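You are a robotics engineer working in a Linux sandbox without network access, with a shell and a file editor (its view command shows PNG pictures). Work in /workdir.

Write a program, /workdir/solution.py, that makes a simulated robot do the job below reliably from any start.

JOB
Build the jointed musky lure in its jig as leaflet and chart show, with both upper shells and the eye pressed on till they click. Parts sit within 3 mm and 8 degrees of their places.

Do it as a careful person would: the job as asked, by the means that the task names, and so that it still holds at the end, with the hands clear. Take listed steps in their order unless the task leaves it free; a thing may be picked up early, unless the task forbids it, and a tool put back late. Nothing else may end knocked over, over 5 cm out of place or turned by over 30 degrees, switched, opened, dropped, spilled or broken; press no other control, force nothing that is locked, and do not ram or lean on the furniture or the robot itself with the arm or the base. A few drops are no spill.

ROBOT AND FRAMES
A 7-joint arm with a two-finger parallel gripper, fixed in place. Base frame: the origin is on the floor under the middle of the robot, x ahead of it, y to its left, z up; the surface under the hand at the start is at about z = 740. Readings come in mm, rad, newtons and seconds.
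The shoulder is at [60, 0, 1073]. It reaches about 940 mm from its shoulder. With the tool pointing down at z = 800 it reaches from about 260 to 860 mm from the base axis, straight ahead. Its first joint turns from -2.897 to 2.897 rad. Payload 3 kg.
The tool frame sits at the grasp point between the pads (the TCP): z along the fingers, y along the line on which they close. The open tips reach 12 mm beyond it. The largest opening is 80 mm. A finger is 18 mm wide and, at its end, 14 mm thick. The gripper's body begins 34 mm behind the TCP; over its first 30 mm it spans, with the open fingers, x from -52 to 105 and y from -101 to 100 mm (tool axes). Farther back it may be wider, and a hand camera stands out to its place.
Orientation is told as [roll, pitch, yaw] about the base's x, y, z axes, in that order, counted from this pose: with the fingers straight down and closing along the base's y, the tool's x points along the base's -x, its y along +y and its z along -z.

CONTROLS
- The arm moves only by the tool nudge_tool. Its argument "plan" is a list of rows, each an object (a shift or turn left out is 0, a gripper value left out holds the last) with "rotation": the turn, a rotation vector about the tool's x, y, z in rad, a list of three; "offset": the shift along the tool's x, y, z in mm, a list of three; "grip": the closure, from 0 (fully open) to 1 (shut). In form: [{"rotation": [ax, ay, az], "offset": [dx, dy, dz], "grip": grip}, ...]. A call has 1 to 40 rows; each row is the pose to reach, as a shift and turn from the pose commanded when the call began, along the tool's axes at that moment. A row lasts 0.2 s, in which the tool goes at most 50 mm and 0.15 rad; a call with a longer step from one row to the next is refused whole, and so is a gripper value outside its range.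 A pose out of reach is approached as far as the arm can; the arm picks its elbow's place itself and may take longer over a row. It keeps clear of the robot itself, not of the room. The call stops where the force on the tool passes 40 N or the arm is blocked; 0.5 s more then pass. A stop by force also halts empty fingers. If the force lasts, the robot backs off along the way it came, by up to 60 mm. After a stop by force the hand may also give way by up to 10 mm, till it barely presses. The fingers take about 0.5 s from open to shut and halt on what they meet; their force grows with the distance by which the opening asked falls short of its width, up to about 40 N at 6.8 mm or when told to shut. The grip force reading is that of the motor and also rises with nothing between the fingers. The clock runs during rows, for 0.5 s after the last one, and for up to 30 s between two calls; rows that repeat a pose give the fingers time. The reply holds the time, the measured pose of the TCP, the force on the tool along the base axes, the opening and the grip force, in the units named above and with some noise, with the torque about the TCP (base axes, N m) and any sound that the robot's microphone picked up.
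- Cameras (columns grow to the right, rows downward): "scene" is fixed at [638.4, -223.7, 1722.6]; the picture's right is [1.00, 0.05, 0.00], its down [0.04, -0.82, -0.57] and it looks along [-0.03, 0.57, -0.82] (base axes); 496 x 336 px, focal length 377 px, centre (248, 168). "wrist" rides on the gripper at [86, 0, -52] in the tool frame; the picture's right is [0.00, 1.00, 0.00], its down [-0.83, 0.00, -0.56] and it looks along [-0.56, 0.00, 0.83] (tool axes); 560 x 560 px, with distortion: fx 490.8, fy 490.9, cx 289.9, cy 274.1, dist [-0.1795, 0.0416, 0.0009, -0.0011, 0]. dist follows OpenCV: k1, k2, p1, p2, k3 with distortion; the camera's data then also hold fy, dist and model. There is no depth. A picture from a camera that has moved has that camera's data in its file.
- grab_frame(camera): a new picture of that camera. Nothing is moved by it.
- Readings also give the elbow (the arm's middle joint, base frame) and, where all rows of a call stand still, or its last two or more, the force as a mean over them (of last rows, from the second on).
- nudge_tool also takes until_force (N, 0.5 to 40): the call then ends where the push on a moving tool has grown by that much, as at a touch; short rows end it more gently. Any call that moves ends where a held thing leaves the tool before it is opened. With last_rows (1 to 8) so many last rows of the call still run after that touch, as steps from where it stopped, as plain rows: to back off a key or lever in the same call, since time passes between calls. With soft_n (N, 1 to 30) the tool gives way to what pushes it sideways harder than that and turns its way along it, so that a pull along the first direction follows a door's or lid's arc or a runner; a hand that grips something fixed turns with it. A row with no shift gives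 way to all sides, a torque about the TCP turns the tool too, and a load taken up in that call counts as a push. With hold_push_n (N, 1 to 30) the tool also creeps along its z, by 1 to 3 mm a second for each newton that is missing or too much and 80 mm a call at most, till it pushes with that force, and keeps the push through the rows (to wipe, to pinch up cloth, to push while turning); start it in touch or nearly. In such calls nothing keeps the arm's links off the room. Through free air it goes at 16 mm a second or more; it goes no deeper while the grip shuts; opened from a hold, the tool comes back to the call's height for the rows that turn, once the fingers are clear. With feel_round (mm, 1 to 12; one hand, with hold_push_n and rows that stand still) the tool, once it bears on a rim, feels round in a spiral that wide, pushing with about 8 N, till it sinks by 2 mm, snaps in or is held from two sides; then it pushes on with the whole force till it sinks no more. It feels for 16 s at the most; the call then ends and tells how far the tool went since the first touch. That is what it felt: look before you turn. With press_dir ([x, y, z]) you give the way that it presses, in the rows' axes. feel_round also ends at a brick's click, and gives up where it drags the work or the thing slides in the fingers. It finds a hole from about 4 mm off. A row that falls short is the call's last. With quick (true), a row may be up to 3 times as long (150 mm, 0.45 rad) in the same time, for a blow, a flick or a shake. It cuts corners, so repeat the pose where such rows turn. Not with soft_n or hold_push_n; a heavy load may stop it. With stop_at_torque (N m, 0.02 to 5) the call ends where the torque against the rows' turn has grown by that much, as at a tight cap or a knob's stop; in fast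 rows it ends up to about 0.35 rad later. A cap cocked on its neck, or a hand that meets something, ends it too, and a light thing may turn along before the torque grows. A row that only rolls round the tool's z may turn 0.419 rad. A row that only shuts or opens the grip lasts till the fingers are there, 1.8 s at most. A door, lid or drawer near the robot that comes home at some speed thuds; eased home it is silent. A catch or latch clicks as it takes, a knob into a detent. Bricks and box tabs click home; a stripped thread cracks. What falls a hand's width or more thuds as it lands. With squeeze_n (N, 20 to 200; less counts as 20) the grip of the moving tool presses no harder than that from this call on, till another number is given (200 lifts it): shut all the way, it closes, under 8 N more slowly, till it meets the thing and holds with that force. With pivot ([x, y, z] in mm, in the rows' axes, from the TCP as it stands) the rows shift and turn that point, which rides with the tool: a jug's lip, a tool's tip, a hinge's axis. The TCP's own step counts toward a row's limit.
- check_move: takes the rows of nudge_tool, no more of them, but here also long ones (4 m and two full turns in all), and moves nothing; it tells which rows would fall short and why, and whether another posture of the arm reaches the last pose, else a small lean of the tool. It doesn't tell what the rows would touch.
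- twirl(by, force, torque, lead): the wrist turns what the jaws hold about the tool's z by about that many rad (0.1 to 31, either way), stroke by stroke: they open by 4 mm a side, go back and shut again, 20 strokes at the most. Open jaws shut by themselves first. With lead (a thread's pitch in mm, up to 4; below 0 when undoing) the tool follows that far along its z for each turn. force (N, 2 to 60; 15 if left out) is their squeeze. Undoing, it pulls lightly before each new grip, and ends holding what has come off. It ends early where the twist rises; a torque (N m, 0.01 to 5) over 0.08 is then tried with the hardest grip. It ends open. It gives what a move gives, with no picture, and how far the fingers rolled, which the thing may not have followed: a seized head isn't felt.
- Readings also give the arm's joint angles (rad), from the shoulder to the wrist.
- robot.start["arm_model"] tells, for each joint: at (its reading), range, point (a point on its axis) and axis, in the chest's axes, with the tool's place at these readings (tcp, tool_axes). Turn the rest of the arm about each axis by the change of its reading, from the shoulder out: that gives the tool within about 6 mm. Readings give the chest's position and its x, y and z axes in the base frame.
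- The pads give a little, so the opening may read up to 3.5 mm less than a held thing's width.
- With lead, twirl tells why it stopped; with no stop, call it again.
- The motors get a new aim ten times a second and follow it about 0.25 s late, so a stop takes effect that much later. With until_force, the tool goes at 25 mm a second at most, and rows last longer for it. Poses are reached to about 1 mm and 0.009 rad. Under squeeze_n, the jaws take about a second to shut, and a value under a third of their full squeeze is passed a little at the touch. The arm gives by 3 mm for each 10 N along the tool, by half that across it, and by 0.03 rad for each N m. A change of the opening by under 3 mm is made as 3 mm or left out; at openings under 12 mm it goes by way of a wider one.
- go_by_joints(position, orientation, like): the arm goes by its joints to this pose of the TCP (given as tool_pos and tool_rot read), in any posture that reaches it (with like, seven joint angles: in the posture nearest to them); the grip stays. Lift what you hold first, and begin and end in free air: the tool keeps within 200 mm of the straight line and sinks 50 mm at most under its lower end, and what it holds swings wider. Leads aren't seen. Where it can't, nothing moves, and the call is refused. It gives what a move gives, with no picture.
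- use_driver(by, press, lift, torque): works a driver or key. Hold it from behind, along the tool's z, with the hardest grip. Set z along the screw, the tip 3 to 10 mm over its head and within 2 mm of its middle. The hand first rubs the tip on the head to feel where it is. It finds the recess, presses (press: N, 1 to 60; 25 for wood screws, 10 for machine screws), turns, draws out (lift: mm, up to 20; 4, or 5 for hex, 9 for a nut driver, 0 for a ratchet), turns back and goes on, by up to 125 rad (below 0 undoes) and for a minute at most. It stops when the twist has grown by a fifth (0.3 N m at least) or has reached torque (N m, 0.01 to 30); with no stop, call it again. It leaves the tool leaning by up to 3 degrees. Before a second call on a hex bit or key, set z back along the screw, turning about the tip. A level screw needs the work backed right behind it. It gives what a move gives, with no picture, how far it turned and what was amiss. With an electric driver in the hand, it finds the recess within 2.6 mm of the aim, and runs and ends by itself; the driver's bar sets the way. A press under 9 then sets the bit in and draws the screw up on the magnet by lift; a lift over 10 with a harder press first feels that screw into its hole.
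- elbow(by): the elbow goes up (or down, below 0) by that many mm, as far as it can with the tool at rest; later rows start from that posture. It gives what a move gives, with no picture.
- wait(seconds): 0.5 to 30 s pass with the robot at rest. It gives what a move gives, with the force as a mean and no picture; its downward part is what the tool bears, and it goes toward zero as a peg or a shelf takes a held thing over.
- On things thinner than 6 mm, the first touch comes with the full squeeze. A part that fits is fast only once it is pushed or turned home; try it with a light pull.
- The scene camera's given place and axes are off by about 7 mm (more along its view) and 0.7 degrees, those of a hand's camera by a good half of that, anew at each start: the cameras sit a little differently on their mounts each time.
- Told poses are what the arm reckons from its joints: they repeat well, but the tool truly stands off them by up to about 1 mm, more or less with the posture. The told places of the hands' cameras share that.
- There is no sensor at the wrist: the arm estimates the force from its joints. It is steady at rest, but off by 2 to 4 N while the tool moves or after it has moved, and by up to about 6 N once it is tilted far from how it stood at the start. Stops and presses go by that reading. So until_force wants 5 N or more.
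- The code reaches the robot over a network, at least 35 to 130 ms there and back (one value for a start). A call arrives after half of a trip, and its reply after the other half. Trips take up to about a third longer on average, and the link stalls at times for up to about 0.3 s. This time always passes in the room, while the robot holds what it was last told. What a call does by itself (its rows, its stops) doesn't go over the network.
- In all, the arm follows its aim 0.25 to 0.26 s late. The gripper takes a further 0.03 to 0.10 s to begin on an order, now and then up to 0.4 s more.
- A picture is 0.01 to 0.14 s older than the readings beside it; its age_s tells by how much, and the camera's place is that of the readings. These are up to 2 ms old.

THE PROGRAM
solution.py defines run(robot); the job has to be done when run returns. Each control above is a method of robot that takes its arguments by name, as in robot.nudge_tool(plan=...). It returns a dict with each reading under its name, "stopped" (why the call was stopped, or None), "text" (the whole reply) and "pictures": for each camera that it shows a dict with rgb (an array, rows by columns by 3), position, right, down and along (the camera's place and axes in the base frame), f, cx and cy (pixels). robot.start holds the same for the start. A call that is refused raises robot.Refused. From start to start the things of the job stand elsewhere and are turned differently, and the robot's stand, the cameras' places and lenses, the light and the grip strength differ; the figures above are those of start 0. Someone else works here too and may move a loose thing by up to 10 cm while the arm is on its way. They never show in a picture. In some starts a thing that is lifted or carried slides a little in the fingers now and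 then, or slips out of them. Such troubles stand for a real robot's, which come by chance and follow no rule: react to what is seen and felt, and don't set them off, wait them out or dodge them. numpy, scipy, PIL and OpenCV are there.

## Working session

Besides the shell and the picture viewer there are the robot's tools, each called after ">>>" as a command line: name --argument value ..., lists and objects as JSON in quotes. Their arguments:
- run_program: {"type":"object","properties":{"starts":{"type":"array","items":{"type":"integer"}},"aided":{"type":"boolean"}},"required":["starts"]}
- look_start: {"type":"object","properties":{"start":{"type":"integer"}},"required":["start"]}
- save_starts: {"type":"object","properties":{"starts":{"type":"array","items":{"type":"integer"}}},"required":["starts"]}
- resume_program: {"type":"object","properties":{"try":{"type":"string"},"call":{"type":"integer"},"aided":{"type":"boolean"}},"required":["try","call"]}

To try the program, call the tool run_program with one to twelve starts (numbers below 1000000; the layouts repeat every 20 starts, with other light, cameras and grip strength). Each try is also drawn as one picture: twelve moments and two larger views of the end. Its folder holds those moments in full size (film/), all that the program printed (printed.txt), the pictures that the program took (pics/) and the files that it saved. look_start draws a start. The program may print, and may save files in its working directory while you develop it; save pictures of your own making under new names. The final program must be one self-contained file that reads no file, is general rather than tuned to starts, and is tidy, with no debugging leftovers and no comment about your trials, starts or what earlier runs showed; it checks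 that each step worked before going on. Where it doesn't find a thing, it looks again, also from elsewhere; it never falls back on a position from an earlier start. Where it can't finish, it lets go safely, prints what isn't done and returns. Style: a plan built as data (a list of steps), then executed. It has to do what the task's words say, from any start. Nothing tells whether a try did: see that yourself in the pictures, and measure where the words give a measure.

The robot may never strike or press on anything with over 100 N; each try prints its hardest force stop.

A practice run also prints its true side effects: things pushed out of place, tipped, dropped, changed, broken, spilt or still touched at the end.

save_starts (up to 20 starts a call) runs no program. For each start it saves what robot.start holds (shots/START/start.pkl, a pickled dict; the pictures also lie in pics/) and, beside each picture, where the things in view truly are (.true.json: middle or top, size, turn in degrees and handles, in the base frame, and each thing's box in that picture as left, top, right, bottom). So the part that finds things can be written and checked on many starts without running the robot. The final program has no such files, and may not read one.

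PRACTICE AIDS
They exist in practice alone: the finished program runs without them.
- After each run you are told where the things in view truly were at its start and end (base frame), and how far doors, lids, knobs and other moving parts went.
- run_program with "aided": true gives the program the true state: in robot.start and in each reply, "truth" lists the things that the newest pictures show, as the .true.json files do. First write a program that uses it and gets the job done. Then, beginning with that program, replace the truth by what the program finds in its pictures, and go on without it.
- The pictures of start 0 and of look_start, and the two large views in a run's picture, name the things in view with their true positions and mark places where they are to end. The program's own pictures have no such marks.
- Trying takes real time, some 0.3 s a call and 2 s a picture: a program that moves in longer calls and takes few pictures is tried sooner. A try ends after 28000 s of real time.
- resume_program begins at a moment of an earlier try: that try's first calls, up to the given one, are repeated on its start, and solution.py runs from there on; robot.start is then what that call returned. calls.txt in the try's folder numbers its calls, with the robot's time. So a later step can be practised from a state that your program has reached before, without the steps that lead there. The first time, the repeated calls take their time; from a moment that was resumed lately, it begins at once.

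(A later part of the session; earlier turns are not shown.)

```bash
cd /workdir; ls runs | tail -5; for s in 60 61 64 65; do echo "== $s"; grep -h "TROUBLE\|wire \|lip out" runs/021_start$s/log.txt | cut -c1-150 | tr '\n' ';' ; echo; done; cat dev/rel.py
```

```text
020_start52
021_start60
021_start61
021_start64
021_start65
== 60
[22 35s] stock [('lower tail shell', array([282., 738.]), 0.87), ('lower head shell', array([227., 549.]), 0.82), ('upper tail shell', array([746., 21;[106 164s] ===== wire hanger;[106 164s] choose wire hanger [323.88 481.45] cost 0.41 direct True open 27.98 [ 0.    0.   59.18];[108 168s] look wire hanger 0.66 moved [-0.37  0.39] -2.41 | true [0.5 0.9] dz 0.0 dyaw -2 tilt 0;[120 185s] wire 0.83 0.52;[120 185s] check wire hanger 0.65 [-0.13  0.16] 0.39 | true [1.3 0.6] dz 0.0 dyaw -1 tilt 0;[120 185s] ===== wire hanger;[120 185s] choose wire hanger [438.95 309.2 ] cost 1.86 direct True open 27.89 [ 0.   10.   25.25];[122 189s] look wire hanger 0.6 moved [-0.15  0.02] 0.76 | true [0.5 1.2] dz 0.0 dyaw -1 tilt 0;[134 204s] wire 0.81 0.82;[134 204s] check wire hanger 0.61 [ 0.01 -0.47] -0.72 | true [0.8 1. ] dz 0.0 dyaw -1 tilt 0;[134 204s] ===== wire hanger;[134 204s] choose wire hanger [471.73 584.47] cost 0.88 direct True open 27.88 [  0.     5.   -40.07];[136 208s] look wire hanger 0.63 moved [0.36 0.38] -4.43 | true [1.1 1.2] dz 0.0 dyaw -1 tilt 0;[148 224s] wire 0.82 0.41;[148 224s] check wire hanger 0.65 [-0.9  -0.39] 0.49 | true [1.1 1.3] dz 0.0 dyaw -1 tilt 0;[148 224s] ===== wire hanger;[148 224s] choose wire hanger [428.92 727.85] cost 1.91 direct True open 27.88 [  0.   -10.    36.28];[150 228s] look wire hanger 0.67 moved [0.12 2.13] 3.45 | true [0.3 1.9] dz 0.0 dyaw 1 tilt 0;[162 245s] wire 0.88 1.55;[162 245s] check wire hanger 0.69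 [-0.18  0.03] -1.45 | true [1.1 1.9] dz 0.0 dyaw 0 tilt 0;[183 280s] wire 0.87 1.51;[183 280s] check wire hanger 0.71 [-0.74  1.04] 1.07 | true [0.7 0.7] dz 0.0 dyaw 1 tilt 0;[183 280s] wire 0.8 0.23;[183 280s] check wire hanger 0.6 [ 0.23 -0.25] 0.58 | true [0.9 1.6] dz 0.0 dyaw -0 tilt 0;[200 309s] wire 0.86 1.46;[200 309s] check wire hanger 0.66 [-1.39 -0.18] 1.28 | true [0.8 0.8] dz 0.0 dyaw 1 tilt 0;[200 309s] wire 0.82 1.07;[200 309s] check wire hanger 0.68 [ 0.88 -0.03] 0.74 | true [0.6 0.9] dz 0.0 dyaw 0 tilt 0;[215 338s] wire 0.87 1.52;[215 338s] check wire hanger 0.64 [-1.53 -0.03] 0.06 | true [1.  0.8] dz 0.0 dyaw 1 tilt 0;[215 338s] wire 0.83 1.44;[215 338s] check wire hanger 0.72 [0.93 0.23] -0.37 | true [0.8 1. ] dz 0.0 dyaw -0 tilt 0;[236 375s] lip out 0.66 [ 0.   -0.13] 2.56 | true [0.9 1.1] dz 0.0 dyaw 2 tilt 0;[252 396s] lip out 0.59 [-0.01 -1.5 ] 3.26 | true [0.9 0.6] dz 0.0 dyaw 2 tilt 0;[258 412s] lip out 0.66 [ 0. -0.] 1.93 | true [0.9 0.8] dz 0.0 dyaw 2 tilt 0;
== 61
[22 35s] stock [('upper tail shell', array([796., 338.]), 0.95), ('lower tail shell', array([372., 713.]), 0.92), ('block with lip', array([608., 527.;[34 55s] stock [('upper tail shell', array([796., 338.]), 0.95), ('lower tail shell', array([372., 713.]), 0.92), ('upper head shell', array([406., 20;[118 181s] ===== wire hanger;[118 181s] choose wire hanger [122.21 728.62] cost 0.34 direct True open 27.88 [ 0.    0.   45.44];[120 186s] look wire hanger 0.68 moved [-0.52  0.11] 0.1 | true [-1.9  0.7] dz 0.0 dyaw -0 tilt 0;[132 203s] wire 0.89 0.56;[132 203s] check wire hanger 0.65 [-1.08  0.14] 0.41 | true [-1.1  1.7] dz 0.0 dyaw -1 tilt 0;[132 203s] ===== wire hanger;[132 203s] choose wire hanger [290.19 615.49] cost 1.8 direct True open 27.89 [  0.   10.  112.6];[134 210s] look wire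 hanger 0.58 moved [-0.11 -0.18] -4.01 | true [-2.1  1. ] dz 0.0 dyaw -1 tilt 0;[146 225s] wire 0.87 1.13;[146 225s] check wire hanger 0.57 [-0.76  0.83] -0.97 | true [-1.5  2. ] dz 0.0 dyaw -1 tilt 0;[146 225s] ===== wire hanger;[146 225s] choose wire hanger [501.61 597.68] cost 0.28 direct True open 27.88 [  0.    0.  110.8];[148 229s] look wire hanger 0.7 moved [0.2  0.13] 3.64 | true [-2.   1.7] dz 0.0 dyaw -0 tilt 0;[160 244s] wire 0.86 0.36;[160 244s] check wire hanger 0.69 [-0.59 -0.52] 0.44 | true [-1.2  1.5] dz 0.0 dyaw -1 tilt 0;[160 244s] ===== wire hanger;[160 244s] choose wire hanger [297.85 789.28] cost 2.65 direct True open 27.89 [  0.   -10.     7.36];[162 248s] look wire hanger 0.81 moved [0.03 0.5 ] -4.91 | true [-2.   2.1] dz 0.0 dyaw 1 tilt 0;[174 266s] wire 0.97 0.98;[174 266s] check wire hanger 0.74 [-0.18  0.63] 0.81 | true [-0.3  2.1] dz 0.0 dyaw 3 tilt 0;[195 302s] wire 0.87 0.87;[195 302s] check wire hanger 0.73 [-0.34  0.87] 0.38 | true [-2.1  1.5] dz 0.0 dyaw -0 tilt 0;[195 302s] wire 0.88 0.28;[195 302s] check wire hanger 0.59 [-0.82  0.56] 1.41 | true [-1.5  2. ] dz 0.0 dyaw 0 tilt 0;[208 328s] wire 0.88 1.09;[208 328s] check wire hanger 0.7 [-0.66  0.76] 0.22 | true [-1.8  1.3] dz 0.0 dyaw 0 tilt 0;[208 328s] wire 0.86 0.15;[208 328s] check wire hanger 0.64 [-0.71  0.85] -0.13 | true [-1.4  1.7] dz 0.0 dyaw 0 tilt 0;[224 355s] wire 0.88 1.68;[224 355s] check wire hanger 0.7 [-1.02 -0.42] 1.62 | true [-1.5  2.1] dz 0.0 dyaw 1 tilt 0;[224 355s] wire 0.87 0.96;[224 355s] check wire hanger 0.65 [-0.39  0.62] -1.57 | true [-0.7  1.6] dz 0.0 dyaw 1 tilt 0;[245 395s] lip out 0.73 [ 0.01 -0.57] 0.27 | true [-1.1  0.9] dz 0.0 dyaw 1 tilt 0;[263 419s] lip out 0.69 [ 0.   -1.84] -0.24 | true [-1.2  1. ] dz 0.0 dyaw 1 tilt 0;[269 434s] lip out 0.68 [-0.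   -0.18] -0.53 | true [-1.   1.5] dz 0.0 dyaw -1 tilt 0;
== 64
[22 35s] stock [('upper tail shell', array([661.,  97.]), 0.94), ('upper head shell', array([689., 206.]), 0.88), ('lower tail shell', array([395., 67;[34 58s] stock [('upper tail shell', array([661.,  97.]), 0.94), ('upper head shell', array([689., 206.]), 0.89), ('lower tail shell', array([395., 67;[52 82s] stock [('upper head shell', array([689., 206.]), 0.91), ('upper tail shell', array([661.,  97.]), 0.88), ('lower tail shell', array([396., 67;[136 207s] ===== wire hanger;[136 207s] choose wire hanger [481.91 621.97] cost 0.39 direct True open 27.98 [ 0.   0.  54.1];[138 211s] look wire hanger 0.66 moved [-0.39  1.01] -2.02 | true [-1.5 -0.3] dz 0.0 dyaw -2 tilt 0;[150 228s] wire 0.81 0.95;[150 228s] check wire hanger 0.58 [-0.02  0.31] 0.75 | true [-0.5 -0.1] dz 0.0 dyaw -0 tilt 0;[150 228s] ===== wire hanger;[150 228s] choose wire hanger [382.14 379.62] cost 1.59 direct True open 27.89 [  0.    10.   -45.17];[152 230s] look wire hanger 0.63 moved [-0.33 -0.  ] -1.93 | true [ 0.1 -0.5] dz 0.0 dyaw -2 tilt 0;[164 247s] wire 0.75 1.2;[164 247s] check wire hanger 0.53 [-0.07 -0.46] -1.17 | true [-1.5  0.4] dz 0.0 dyaw -1 tilt 0;[164 247s] ===== wire hanger;[164 247s] choose wire hanger [294.48 780.07] cost 1.95 direct True open 27.89 [  0.   -10.    -5.48];[166 250s] look wire hanger 0.69 moved [-0.89  0.96] 7.23 | true [-0.8 -0.1] dz 0.0 dyaw 0 tilt 0;[178 268s] wire 0.97 1.77;[178 268s] check wire hanger 0.73 [-0.42 -0.49] -1.75 | true [-2.4  0.7] dz 0.0 dyaw -3 tilt 0;[178 268s] ===== wire hanger;[178 268s] choose wire hanger [217.04 808.69] cost 2.74 direct True open 27.88 [  0.    10.   170.84];[180 273s] look wire hanger 0.57 moved [-0.96  0.52] -1.93 | true [-0.9 -0.9] dz 0.0 dyaw -0 tilt 0;[192 292s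] wire 0.75 0.92;[192 292s] check wire hanger 0.55 [-0.26  0.4 ] -0.69 | true [-1.   0.3] dz 0.0 dyaw 1 tilt 0;[213 326s] wire 0.82 1.05;[213 326s] check wire hanger 0.65 [-1.34  0.57] 0.11 | true [ 0.2 -0.1] dz 0.0 dyaw 0 tilt 0;[213 326s] wire 0.76 0.8;[213 326s] check wire hanger 0.52 [-0.17  0.12] 2.0 | true [-0.7 -0.2] dz 0.0 dyaw 1 tilt 0;[229 355s] wire 0.8 2.19;[229 355s] check wire hanger 0.56 [-1.26 -0.03] 4.23 | true [-0.3  0.2] dz 0.0 dyaw 1 tilt 0;[229 355s] wire 0.77 2.35;[229 355s] check wire hanger 0.5 [0.59 0.72] -1.29 | true [-0.5  0.1] dz 0.0 dyaw -0 tilt 0;[247 388s] lip out 0.71 [-0.   -1.07] -0.23 | true [-0.8 -0.5] dz 0.0 dyaw 1 tilt 0;[263 411s] lip out 0.69 [-0.01 -1.2 ] 0.76 | true [-0.8 -0.3] dz 0.0 dyaw 2 tilt 0;
== 65
[22 36s] stock [('upper tail shell', array([506., 602.]), 0.97), ('lower tail shell', array([236., 661.]), 0.91), ('lower head shell', array([312., 38;[106 162s] ===== wire hanger;[106 162s] choose wire hanger [131.03 690.54] cost 0.45 direct True open 27.88 [ 0.    0.   16.18];[108 166s] look wire hanger 0.63 moved [-0.02 -0.12] -3.79 | true [-0.9  0.9] dz 0.0 dyaw -1 tilt 0;[120 183s] wire 0.89 0.39;[120 183s] check wire hanger 0.64 [-0.1  -0.46] 0.53 | true [-0.8 -0.1] dz 0.0 dyaw 0 tilt 0;[120 183s] ===== wire hanger;[120 183s] choose wire hanger [371.55 717.03] cost 2.96 direct True open 27.89 [ 0.   10.   74.48];[122 189s] look wire hanger 0.57 moved [ 0.18 -0.3 ] -1.05 | true [-1.4  0.8] dz 0.0 dyaw -1 tilt 0;[134 204s] wire 0.82 0.26;[134 204s] check wire hanger 0.65 [-0.82 -0.74] -0.25 | true [-1.3  1.1] dz 0.0 dyaw -0 tilt 0;[134 204s] ===== wire hanger;[134 204s] choose wire hanger [ 84.13 798.03] cost 2.51 direct True open 27.89 [  0.    10.   101.14];[136 208s] look wire hanger 0.54 moved [-0.04 -0.42] -2.7 | true [-1.4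  0.2] dz 0.0 dyaw -1 tilt 0;[149 228s] wire 0.87 0.03;[149 228s] check wire hanger 0.67 [-0.91 -0.71] 0.03 | true [-1.2  0.3] dz 0.0 dyaw -0 tilt 0;[149 228s] ===== wire hanger;[149 228s] choose wire hanger [117.58 820.41] cost 2.04 direct True open 27.98 [  0.  -10.   -2.2];[151 232s] look wire hanger 0.7 moved [ 0.05 -0.03] -1.01 | true [-0.4  0.3] dz 0.0 dyaw 1 tilt 0;[163 251s] wire 0.87 1.86;[163 251s] check wire hanger 0.64 [0.22 1.11] -1.71 | true [-1.2  1.7] dz 0.0 dyaw 0 tilt 0;[184 285s] wire 0.87 1.21;[184 285s] check wire hanger 0.71 [-1.11  1.02] 0.73 | true [-0.5 -0.1] dz 0.0 dyaw 0 tilt 0;[184 285s] wire 0.87 0.86;[184 285s] check wire hanger 0.65 [-0.81 -0.24] 1.12 | true [-0.8  0.5] dz 0.0 dyaw -0 tilt 0;[202 315s] wire 0.88 0.43;[202 315s] check wire hanger 0.65 [-1.08 -0.48] 0.45 | true [-0.8  0.3] dz 0.0 dyaw 0 tilt 0;[202 315s] wire 0.83 1.86;[202 315s] check wire hanger 0.57 [0.91 0.93] -0.08 | true [-0.9  0.6] dz 0.0 dyaw 0 tilt 0;[217 341s] wire 0.91 0.43;[217 341s] check wire hanger 0.65 [-1.28 -0.58] -0.01 | true [-0.7  0.5] dz 0.0 dyaw 0 tilt 0;[217 341s] wire 0.83 2.07;[217 341s] check wire hanger 0.57 [0.96 1.06] 2.29 | true [-0.5  1. ] dz 0.0 dyaw 2 tilt 0;[235 368s] lip out 0.67 [ 0.  -0.6] 1.84 | true [-1.1  0.1] dz 0.0 dyaw 2 tilt 0;[252 392s] lip out 0.66 [ 0.  -0.4] 2.17 | true [-2.  -0.6] dz 0.0 dyaw 2 tilt 0;
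"""truth of built parts relative to their seats, from the newest truth of each in an aided run: python3 dev/rel.py RUN [call]"""
import sys; sys.path.insert(0,'/workdir/dev')
from off import *
def rel(truth):
    T={}
    for t in truth: T.setdefault(tpose(t)[0],[]).append(t)
    out=[]
    for st in PLAN[2:]:
        h='lower head shell' if 'head' in st.holder else st.holder
        if st.holder not in T or st.part not in T: continue
        H=tpose(T[st.holder][0])[1]; P=H@st.seat
        c=apply(P,[12.3 if st.part=='wire hanger' else 0,0,0])
        t=min(T[st.part],key=lambda t:norm(c[:2]-t['centre'][:2]))
        d=(np.array(t['centre'][:2])-c[:2])@P[:2,:2]
        if norm(d)>15: continue
        dy=0 if st.part in ROUND_PARTS else (t['yaw']-np.degrees(yaw_of(P))+90)%180-90
        out.append(f"{st.part.split()[-1][:4]}({d[0]:.0f},{d[1]:.0f},z{t['centre'][2]:.0f}"+(f",y{dy:.0f}" if abs(dy)>=1 else '')+(f",T{t['tilt']}" if t['tilt'] else '')+')')
    return ' '.join(out)
if __name__=='__main__':
    rec=load_rec('/workdir/runs/'+sys.argv[1])
    idx=[int(a) for a in sys.argv[2:]] or [max(i for i,r in enumerate(rec) if r[2].get('truth'))]
    for i in idx: print(i,rel(rec[i][2]['truth']))
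```

View /workdir/runs/021_start60/film.png

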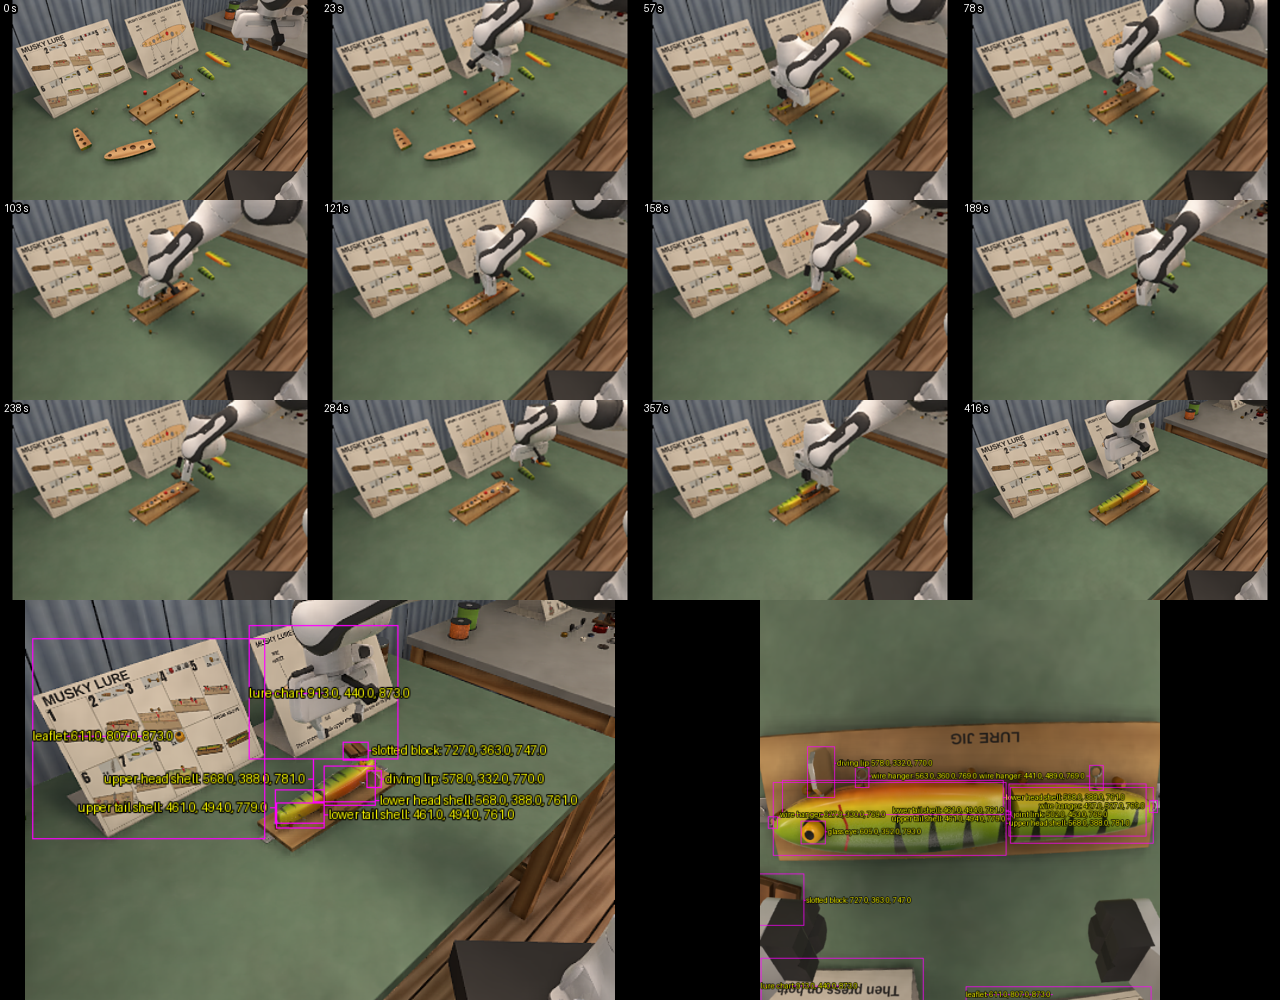

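```bash
cd /workdir; for s in 60 61 64 65; do echo "== $s"; grep -h "TROUBLE" runs/021_start$s/log.txt | cut -c1-150; done; cat src/1_shapes.py src/2_fit.py
```

```text
== 60
== 61
== 64
== 65
# ---------------------------------------------------------------- shapes

@dataclass
class Shape:
    """Convex bodies, whose silhouettes show as edges, and lines that show from above or from below.

    A polished plate also has the outlines of its faces at +x and -x; when it lies, only the upper one shows.
    """
    bodies: list
    lines: list = field(default_factory=list)
    below: list = field(default_factory=list)
    faces: list = field(default_factory=list)

    def __add__(self, other):
        return Shape(self.bodies + other.bodies, self.lines + other.lines, self.below + other.below)

    def at(self, T):
        return Shape(*([apply(T, points) for points in group] for group in vars(self).values()))

    def two_sided(self):
        """The same from below as from above, for a part that is 16 high."""
        return Shape(self.bodies, self.lines, [line * [1, 1, -1] + [0, 0, 16] for line in self.lines])

    @property
    def middle(self):
        points = np.vstack(self.bodies)
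        return (points.min(0) + points.max(0)) / 2


def circle(radius, z, x=0.0, y=0.0, corners=24):
    a = np.linspace(0, 2 * PI, corners + 1)
    return np.c_[x + radius * np.cos(a), y + radius * np.sin(a), np.full(len(a), z)]


def rectangle(x0, x1, y0, y1, z):
    return np.array([[x0, y0, z], [x1, y0, z], [x1, y1, z], [x0, y1, z], [x0, y0, z]], float)


def box(x0, x1, y0, y1, z0, z1):
    return np.vstack([rectangle(x0, x1, y0, y1, z0), rectangle(x0, x1, y0, y1, z1)])


def turned(profile):
    """A round body from (radius, height) pairs."""
    return np.vstack([circle(r, z) for r, z in profile])


def cylinder(radius, sunk=0.0):
    """A chamfered dowel, 16 high, of which the lowest `sunk` mm are hidden."""
    foot = [(radius, sunk)] if sunk else [(radius - 1.3, 0), (radius, 1.3)]
    top = [(radius, 14.4), (radius - 1.3, 16)]
    return Shape([turned(foot + top)], [circle(*ring) for ring in top])


def wire(x0, x1):
    return Shape([], [np.array([[x0, y, 8.0], [x1, y, 8.0]]) for y in (-0.9, 0.9)])


def hanger(sunk=0.0):
    return cylinder(6, sunk) + HANGER_WIRE


def link(sunk=0.0):
    return cylinder(6, sunk).at(level(-19)) + cylinder(6, sunk).at(level(19)) + wire(-12, 12)


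def shell_rim(outline, z, scale=1.0, inset=0.0):
    x, w = np.array(outline, float)
    x = x * (1 - inset / x[-1])
    side = np.c_[x, w * scale, np.full(len(x), z)]
    return np.vstack([side, side[::-1] * [1, -1, 1], side[:1]])


def shell_body(outline):
    """An upper shell: seam at z = 0, back at z = 18."""
    return np.vstack([shell_rim(outline, *ring) for ring in SHELL_PROFILE])


def lower_shell(outline, pockets):
    body = shell_body(outline) * [1, 1, -1] + [0, 0, SEAM]
    rims = [circle(r, SEAM, x, y) for x, y, r in pockets]
    return Shape([body], [shell_rim(outline, SEAM)] + rims)


def lip():
    """A polished plate, of which mainly the upper edge shows; blade and tang are symmetric about z = 18."""
    blade, tang = [(-24, 28), (-17, 36), (1.7, 36), (8.3, 28)], [(8.3, 26), (22.3, 26), (24, 24.3)]
    bodies = [np.array([[x, y, h] for x in (-2, 2) for y, z in top for h in (z, 36 - z)], float) for top in (blade, tang)]
    chamfers = [np.array([[x, *a], [x, *b]], float) for x in (-2, 2) for a, b in (blade[:2], blade[2:])]
    half = [(-23.8, 10.2), (-17, 17.7), (1.7, 17.7), (8.3, 10), (8.3, 7.7), (23.8, 7.7)]
    face = [(y, 18 + z) for y, z in half] + [(y, 18 - z) for y, z in half[::-1]]
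    faces = [np.array([[x, *corner] for corner in face + face[:1]]) for x in (2, -2)]
    return Shape(bodies, [rectangle(-2, 2, -17, 1.7, 36), rectangle(-2, 2, 8.3, 22.3, 26)] + chamfers, faces=faces)


def jig():
    peg = turned([(3.9, 0), (3.9, 11.2), (2.4, 14)])
    pegs = [(152.3, 0), (-152.3, 0)] + [(x, s * y) for x, y in JIG_PEGS for s in (1, -1)]
    board = Shape([box(*JIG_BOARD, -JIG_HEIGHT, 0)], [rectangle(*JIG_BOARD, 0)])
    return board + Shape([peg + [x, y, 0] for x, y in pegs] + [box(-36.7, -33.3, -14.5, 14.5, 0, 11.5)])


SEAM = 18.0
POCKET_DEPTH = 9.0
JIG_HEIGHT = 12.0
JIG_BOARD = (-167.15, 167.15, -65.35, 45.45)
JIG_TABS = Shape([box(s * 167, s * 189, -11, 11, -JIG_HEIGHT, -8) for s in (1, -1)])
JIG_PEGS = [(-128.95, 17.7), (-48.15, 24.95), (-8.55, 28.6), (123.0, 22.5)]
SHELL_PROFILE = [(0, 1, 0), (6, 1, 0), (11, 0.975, 0.2), (15, 0.83, 1.8), (17, 0.64, 2.5), (18, 0.35, 3.5)]
HEAD = [[-90, -70, -50, -30, -10, 10, 30, 50, 65, 76, 84, 88, 90],
        [20.7, 23.6, 25.5, 26.6, 27, 26.4, 24.7, 21.6, 17.9, 13.8, 9.3, 5.1, 1.6]]
TAIL = [[-55, -40, -20, 0, 20, 40, 55], [7.3, 12, 15.7, 18.05, 19.5, 20.2, 20.4]]
HEAD_POCKETS = [(-74, 0, 6.5), (-45, 5, 9), (-14, -7, 10.5), (16, -11, 6.5), (70, 0, 6.5)]
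TAIL_POCKETS = [(-36, 0, 6.5), (-11, -5, 6.5), (14, -3, 8), (39, 0, 6.5)]
EYE_PROFILE = [(7, 0), (7.5, 0.6), (7.5, 7.5), (6.6, 9.35), (4.2, 10.55)]
LIP_SEAT = level(46.5, -32.8)
EYE_SEAT = (52.0, 0.0, 18.2)
HANGER_WIRE = wire(7, 21.5) + Shape([], [circle(r, 8, 26.5) for r in (3.4, 5.0)])
BLADE = Shape(lip().bodies[:1], lip().lines[:1] + lip().lines[2:])
SLOTTED_BLOCK = Shape([box(-24, 24, -24, 24, 0, 14)], [rectangle(-24, -3, -24, 24, 14), rectangle(3, 24, -24, 24, 14)])
LIP_IN_BLOCK = level(0, 4.8, 5)
ROUND_PARTS = ('rattle chamber', 'small slug', 'large slug', 'glass eye')

# How a part that is the same either way up turns over into itself.
FLIPS = {name: pose((0, 0, 16), (PI, 0, 0)) for name in ('joint link', 'wire hanger') + ROUND_PARTS[:3]}
FLIPS['diving lip'] = pose((0, 0, 36), (0, PI, 0))

# What shows of the parts that stand in pockets.
SEATED = {'joint link': link(POCKET_DEPTH), 'wire hanger': hanger(POCKET_DEPTH),
          'rattle chamber': cylinder(8.5, POCKET_DEPTH), 'small slug': cylinder(7.5, POCKET_DEPTH),
          'large slug': cylinder(10, POCKET_DEPTH)}

SHAPES = {
    'jig': jig(),
    'tabs': JIG_TABS,
    'lower tail shell': lower_shell(TAIL, TAIL_POCKETS),
    'lower head shell': lower_shell(HEAD, HEAD_POCKETS) + Shape([], [rectangle(44, 49, -8, -21, SEAM)[[3, 0, 1, 2]]]),
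    'upper tail shell': Shape([shell_body(TAIL)]),
    'upper head shell': Shape([shell_body(HEAD)], [circle(9.5, EYE_SEAT[2], *EYE_SEAT[:2])]),
    'joint link': link().two_sided(),
    'wire hanger': hanger().two_sided(),
    'barrel': cylinder(6).two_sided(),
    'rattle chamber': cylinder(8.5).two_sided(),
    'small slug': cylinder(7.5).two_sided(),
    'large slug': cylinder(10).two_sided(),
    'glass eye': Shape([turned(EYE_PROFILE)], [circle(3.5, 10.55)], [circle(7, 0), circle(3.1, 0)]),
    'diving lip': lip(),
    'block': Shape([box(-24, 24, -24, 24, 0, 14)], [rectangle(-24, 24, -24, 24, 14)]),
    'block with lip': SLOTTED_BLOCK.at(inv(LIP_IN_BLOCK)) + lip(),
}


# ---------------------------------------------------------------- pictures and outline fitting

EDGE_CHANNELS = np.array([[1.0, 0.0, 0.15], [-1.0, -0.7, 0.25], [0.0, 0.7, 0.1]], np.float32)
EDGE = 0.02           # the contrast at which an edge counts half
CORRELATED = 4.0      # so many points along an edge tell as much as one free measurement


def finger_bodies(opening):
    """Both fingers, as convex bodies in the tool frame."""
    y = opening / 2
    pad = box(-9.5, 9.5, y - 0.5, y + 14.5, -6, 12.5)
    shank = np.vstack([rectangle(-10, 10, y + 6, y + 15, -3), rectangle(-12, 12, y + 6, y + 48, -36)])
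    return [body * [1, side, 1] for body in (pad, shank) for side in (1, -1)]


class Rig:
    """The hand camera's pose in the tool frame: as told, and the correction to that."""
    told = np.eye(4)
    correction = np.eye(4)


def told_camera(picture):
    T = pose(picture['position'])
    T[:3, :3] = Rotation.from_matrix(np.array([picture['right'], picture['down'], picture['along']]).T).as_matrix()
    return T


class View:
    """A picture of the hand camera."""

    def __init__(self, picture, rig, opening):
        self.told, self.rig, self.opening = told_camera(picture), rig, opening
        self.focal = np.array([picture['f'], picture.get('fy', picture['f'])])
        self.centre = np.array([picture['cx'], picture['cy']])
        self.dist = np.array(picture.get('dist', np.zeros(5)), float)
        self.image = cv2.GaussianBlur(picture['rgb'].astype(np.float32), (0, 0), 0.8)
        self.light = cv2.GaussianBlur(self.image.mean(2), (0, 0), 8)[..., None] + 25
        self.size = np.array(self.image.shape[1::-1])

    @property
    def camera(self):
        return self.told @ self.rig.correction

    @property
    def tool(self):
        return self.told @ inv(self.rig.told)

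    def pixels(self, points):
        """Projects points that are given in the camera's frame."""
        depth = np.maximum(points[..., 2], 5)
        x, y = points[..., 0] / depth, points[..., 1] / depth
        r = np.minimum(x * x + y * y, 1.5)
        k1, k2, p1, p2 = self.dist[:4]
        gain = 1 + r * (k1 + r * k2)
        return np.stack([x * gain + 2 * p1 * x * y + p2 * (r + 2 * x * x),
                         y * gain + p1 * (r + 2 * y * y) + 2 * p2 * x * y], -1) * self.focal + self.centre

    def project(self, points):
        return self.pixels(apply(inv(self.camera), points))

    def cover(self, bodies=(), margin=3):
        """A mask of the picture without its border, the fingers and the given bodies."""
        mask = np.zeros(self.size[::-1], np.uint8)
        for body in [apply(self.tool, f) for f in finger_bodies(self.opening)] + list(bodies):
            local = apply(inv(self.camera), body)
            if local[:, 2].min() > 5:
                rim = np.vstack(self.along(local, silhouette(local), 25)[:1] + (local,))
                cv2.fillConvexPoly(mask, cv2.convexHull(self.pixels(rim).round().astype(np.int32)), 1)
        mask[[0, -1]] = mask[:, [0, -1]] = 1
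        return 1 - cv2.dilate(mask, np.ones((2 * margin + 1,) * 2, np.uint8))

    def along(self, local, order, gap):
        """Evenly spaced points on a chain of vertices, with the chain's direction."""
        chain = local[order]
        flat = chain[:, :2] / np.maximum(chain[:, 2:], 5) * self.focal
        run = np.r_[0, np.cumsum(norm(np.diff(flat, axis=0), axis=1) + 1e-6)]
        count = int(np.clip(run[-1] / gap, 1, 600))
        at = (np.arange(count) + 0.5) * run[-1] / count
        i = np.searchsorted(run, at) - 1
        step = chain[i + 1] - chain[i]
        return chain[i] + step * ((at - run[i]) / (run[i + 1] - run[i]))[:, None], step

    def outline(self, shape, to_camera, mask, gap):
        """Points and tangents (in the shape's frame) on those edges of a shape that show."""
        eye = inv(to_camera)[:3, 3]
        bodies, lines = shape.bodies, shape.lines if eye[2] > 8 else shape.below
        if shape.faces and abs(self.camera[2] @ to_camera[:, 0]) > 0.6 and abs(eye[0]) > 0.45 * norm(eye):
            bodies, lines = [], [shape.faces[int(eye[0] < 0)]]
        bodies = [apply(to_camera, body) for body in bodies]
        chains = [self.along(body, silhouette(body), gap) for body in bodies if body[:, 2].max() > 30]
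        chains += [self.along(apply(to_camera, line), np.arange(len(line)), gap) for line in lines]
        if not chains:
            return np.zeros((0, 3)), np.zeros((0, 3))
        points, tangents = (np.vstack(c) for c in zip(*chains))
        seen = (points[:, 2] > 30) & (lookup(mask, self.pixels(points), cv2.INTER_NEAREST) > 0)
        tangents = tangents[seen] / (norm(tangents[seen], axis=1, keepdims=True) + 1e-9)
        return apply(inv(to_camera), points[seen]), tangents @ to_camera[:3, :3]

    def normals(self, points, tangents):
        at = self.pixels(points)
        along = self.pixels(points + 0.1 * tangents) - at
        return at, along[..., ::-1] * [1, -1] / (norm(along, axis=-1, keepdims=True) + 1e-9)

    def contrast(self, at, normal, blur=0.0):
        """How strong an edge crosses the normals at these pixels, whatever the brightness there."""
        dx, dy = (lookup(s, at) for s in slopes(self, blur))
        return norm(dx * normal[..., :1] + dy * normal[..., 1:], axis=-1)


@lru_cache(8)
def slopes(view, blur):
    image = cv2.transform(cv2.GaussianBlur(view.image, (0, 0), blur) if blur else view.image, EDGE_CHANNELS.T)
    return [cv2.Sobel(image, -1, *d, scale=np.hypot(1.2, blur) / 8) / view.light for d in ((1, 0), (0, 1))]


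def lookup(image, at, mode=cv2.INTER_LINEAR):
    """Samples an image at an array of pixels; zero outside."""
    flat = np.clip(at, -9, 9999).reshape(-1, 2).astype(np.float32)
    count = len(flat)
    grid = np.vstack([flat, np.zeros((512 - count % 512, 2), np.float32)]).reshape(-1, 512, 2)
    values = cv2.remap(image, grid, None, mode).reshape((-1,) + image.shape[2:])
    return values[:count].reshape(at.shape[:-1] + image.shape[2:])


def silhouette(local):
    flat = 1000 * local[:, :2] / np.maximum(local[:, 2:], 5)
    order = cv2.convexHull(flat.astype(np.float32), returnPoints=False).ravel()
    return np.r_[order, order[0]]


def clear_edge(contrast, edge=EDGE):
    """From 0 for grain to 1 for a plain edge."""
    return contrast ** 2 / (contrast ** 2 + edge ** 2)


def best_of(view, shape, poses, mask, blur=0.0, edge=EDGE):
    """Scores poses of a shape, which lie near the first, by the edges under its outline."""
    to_camera = inv(view.camera) @ np.asarray(poses)
    points, tangents = view.outline(shape, to_camera[0], mask, 4 + 2 * blur)
    if len(points) < 4:
        return np.zeros(len(poses))
    turn = to_camera[:, :3, :3].transpose(0, 2, 1)
    at, normal = view.normals(points @ turn + to_camera[:, None, :3, 3], tangents @ turn)
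    return (clear_edge(view.contrast(at, normal, blur), edge) * lookup(mask, at, cv2.INTER_NEAREST)).mean(1)


def fit(sights, spread, radii=(4, 2.5, 1.5), gap=3.5):
    """Fits parameters, which start at 0 with the given spread, so that outlines meet edges.

    A sight is a view, its mask, a shape, and a function of parameters and view that
    gives the shape's pose in the camera's frame. Returns the parameters, the share
    of the outlines that lies on edges, and the number of points.
    """
    spread = np.asarray(spread, float)
    x = np.zeros(len(spread))
    for radius in radii:
        reach = np.arange(-radius - 0.5, radius + 0.6, 0.5)
        matches = []
        for view, mask, shape, to_camera in sights:
            T = to_camera(x, view)
            points, tangents = view.outline(shape, T, mask, gap)
            at, normal = view.normals(apply(T, points), tangents @ T[:3, :3].T)
            side = normal[:, None, ::-1] * [1, -1]
            line = at[:, None] + normal[:, None] * reach[:, None]
            profile = sum(view.contrast(line + k * side, normal[:, None]) for k in (-1, 1)) / 2
            before, here, after = profile[:, :-2], profile[:, 1:-1], profile[:, 2:]
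            merit = clear_edge(here) * ((here >= before) & (here > after)) * np.exp(-(reach[1:-1] / radius) ** 2)
            k = np.arange(len(at)), merit.argmax(1)
            shift = reach[1:-1][k[1]] + 0.25 * (before[k] - after[k]) / np.minimum(before[k] - 2 * here[k] + after[k], -1e-9)
            weight = clear_edge(here[k]) * (merit[k] > 0)
            matches.append((view, points, at + normal * np.clip(shift, -radius, radius)[:, None], normal, weight, to_camera))

        def misses(x):
            return [((v.pixels(apply(f(x, v), p)) - q) * n).sum(1) for v, p, q, n, _, f in matches]

        weight = np.concatenate([m[4] for m in matches])
        scale = max(0.5, radius / 3)
        for _ in range(3):
            miss = np.concatenate(misses(x))
            slope = np.array([np.concatenate(misses(x + d)) - miss for d in np.diag(spread / 100)]).T * 100
            w = weight / (scale ** 2 + miss ** 2) / CORRELATED
            x = x - spread * np.linalg.solve(slope.T * w @ slope + np.eye(len(x)), slope.T @ (w * miss) + x / spread)
    zoom = np.concatenate([v.focal[0] / apply(f(x, v), p)[:, 2] for v, p, *_, f in matches])
    miss = np.concatenate(misses(x)) / np.maximum(1, 0.3 * zoom)
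    return x, float(np.mean(weight / (1 + miss ** 4))) if len(miss) else 0.0, len(miss)


def track(views, shape, guess, shift=6.0, turn=0.1, hidden=()):
    """Finds a shape that may have slid and turned on the level; returns its pose and the fit's quality.

    `shift` is how far it may be off: one number, or one for each of its x and y.
    """
    masks = [v.cover(hidden) for v in views]
    zoom = max(v.focal[0] / norm(v.camera[:3, 3] - guess[:3, 3]) for v in views)
    size = max(norm(p[:, :2], axis=1).max() for p in shape.bodies + shape.lines)
    T, spans = level(*guess[:3, 3], yaw_of(guess)), np.r_[np.broadcast_to(shift, 2), turn * size]
    lean = inv(T) @ guess
    spread = np.where(spans > 0, [2, 2, 2 / size], 1e-6)
    while spans.max() * zoom > 3:
        step = max(spans.max() / 4, 2 / zoom)
        xs, ys, turns = (step * steps_within(span / step) for span in spans)
        poses = T @ levels(xs, ys, turns / size)
        scores = sum(best_of(v, shape, poses @ lean, m, round(step * zoom / 2.5)) for v, m in zip(views, masks))
        T, spans = poses[np.argmax(scores)], np.minimum(spans, 0.8 * step)

    def moved(x):
        return T @ level(x[0], x[1], 0, x[2]) @ lean

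    radii = np.array([4, 2.5, 1.5]) * max(1, 0.3 * zoom)
    x, quality, count = fit([(v, m, shape, lambda x, v: inv(v.camera) @ moved(x)) for v, m in zip(views, masks)],
                            spread, radii)
    return moved(x), quality * min(1.0, count / 25)


def steps_within(limit):
    """0, 1, -1, 2, -2 ... up to the limit."""
    return np.array(sorted(range(-int(round(limit)), int(round(limit)) + 1), key=abs), float)


def levels(xs, ys, yaws):
    x, y, yaw = (a.ravel() for a in np.meshgrid(xs, ys, yaws))
    poses = np.tile(np.eye(4), (len(x), 1, 1))
    poses[:, 0, 0] = poses[:, 1, 1] = np.cos(yaw)
    poses[:, 1, 0], poses[:, 0, 1] = np.sin(yaw), -np.sin(yaw)
    poses[:, 0, 3], poses[:, 1, 3] = x, y
    return poses
```

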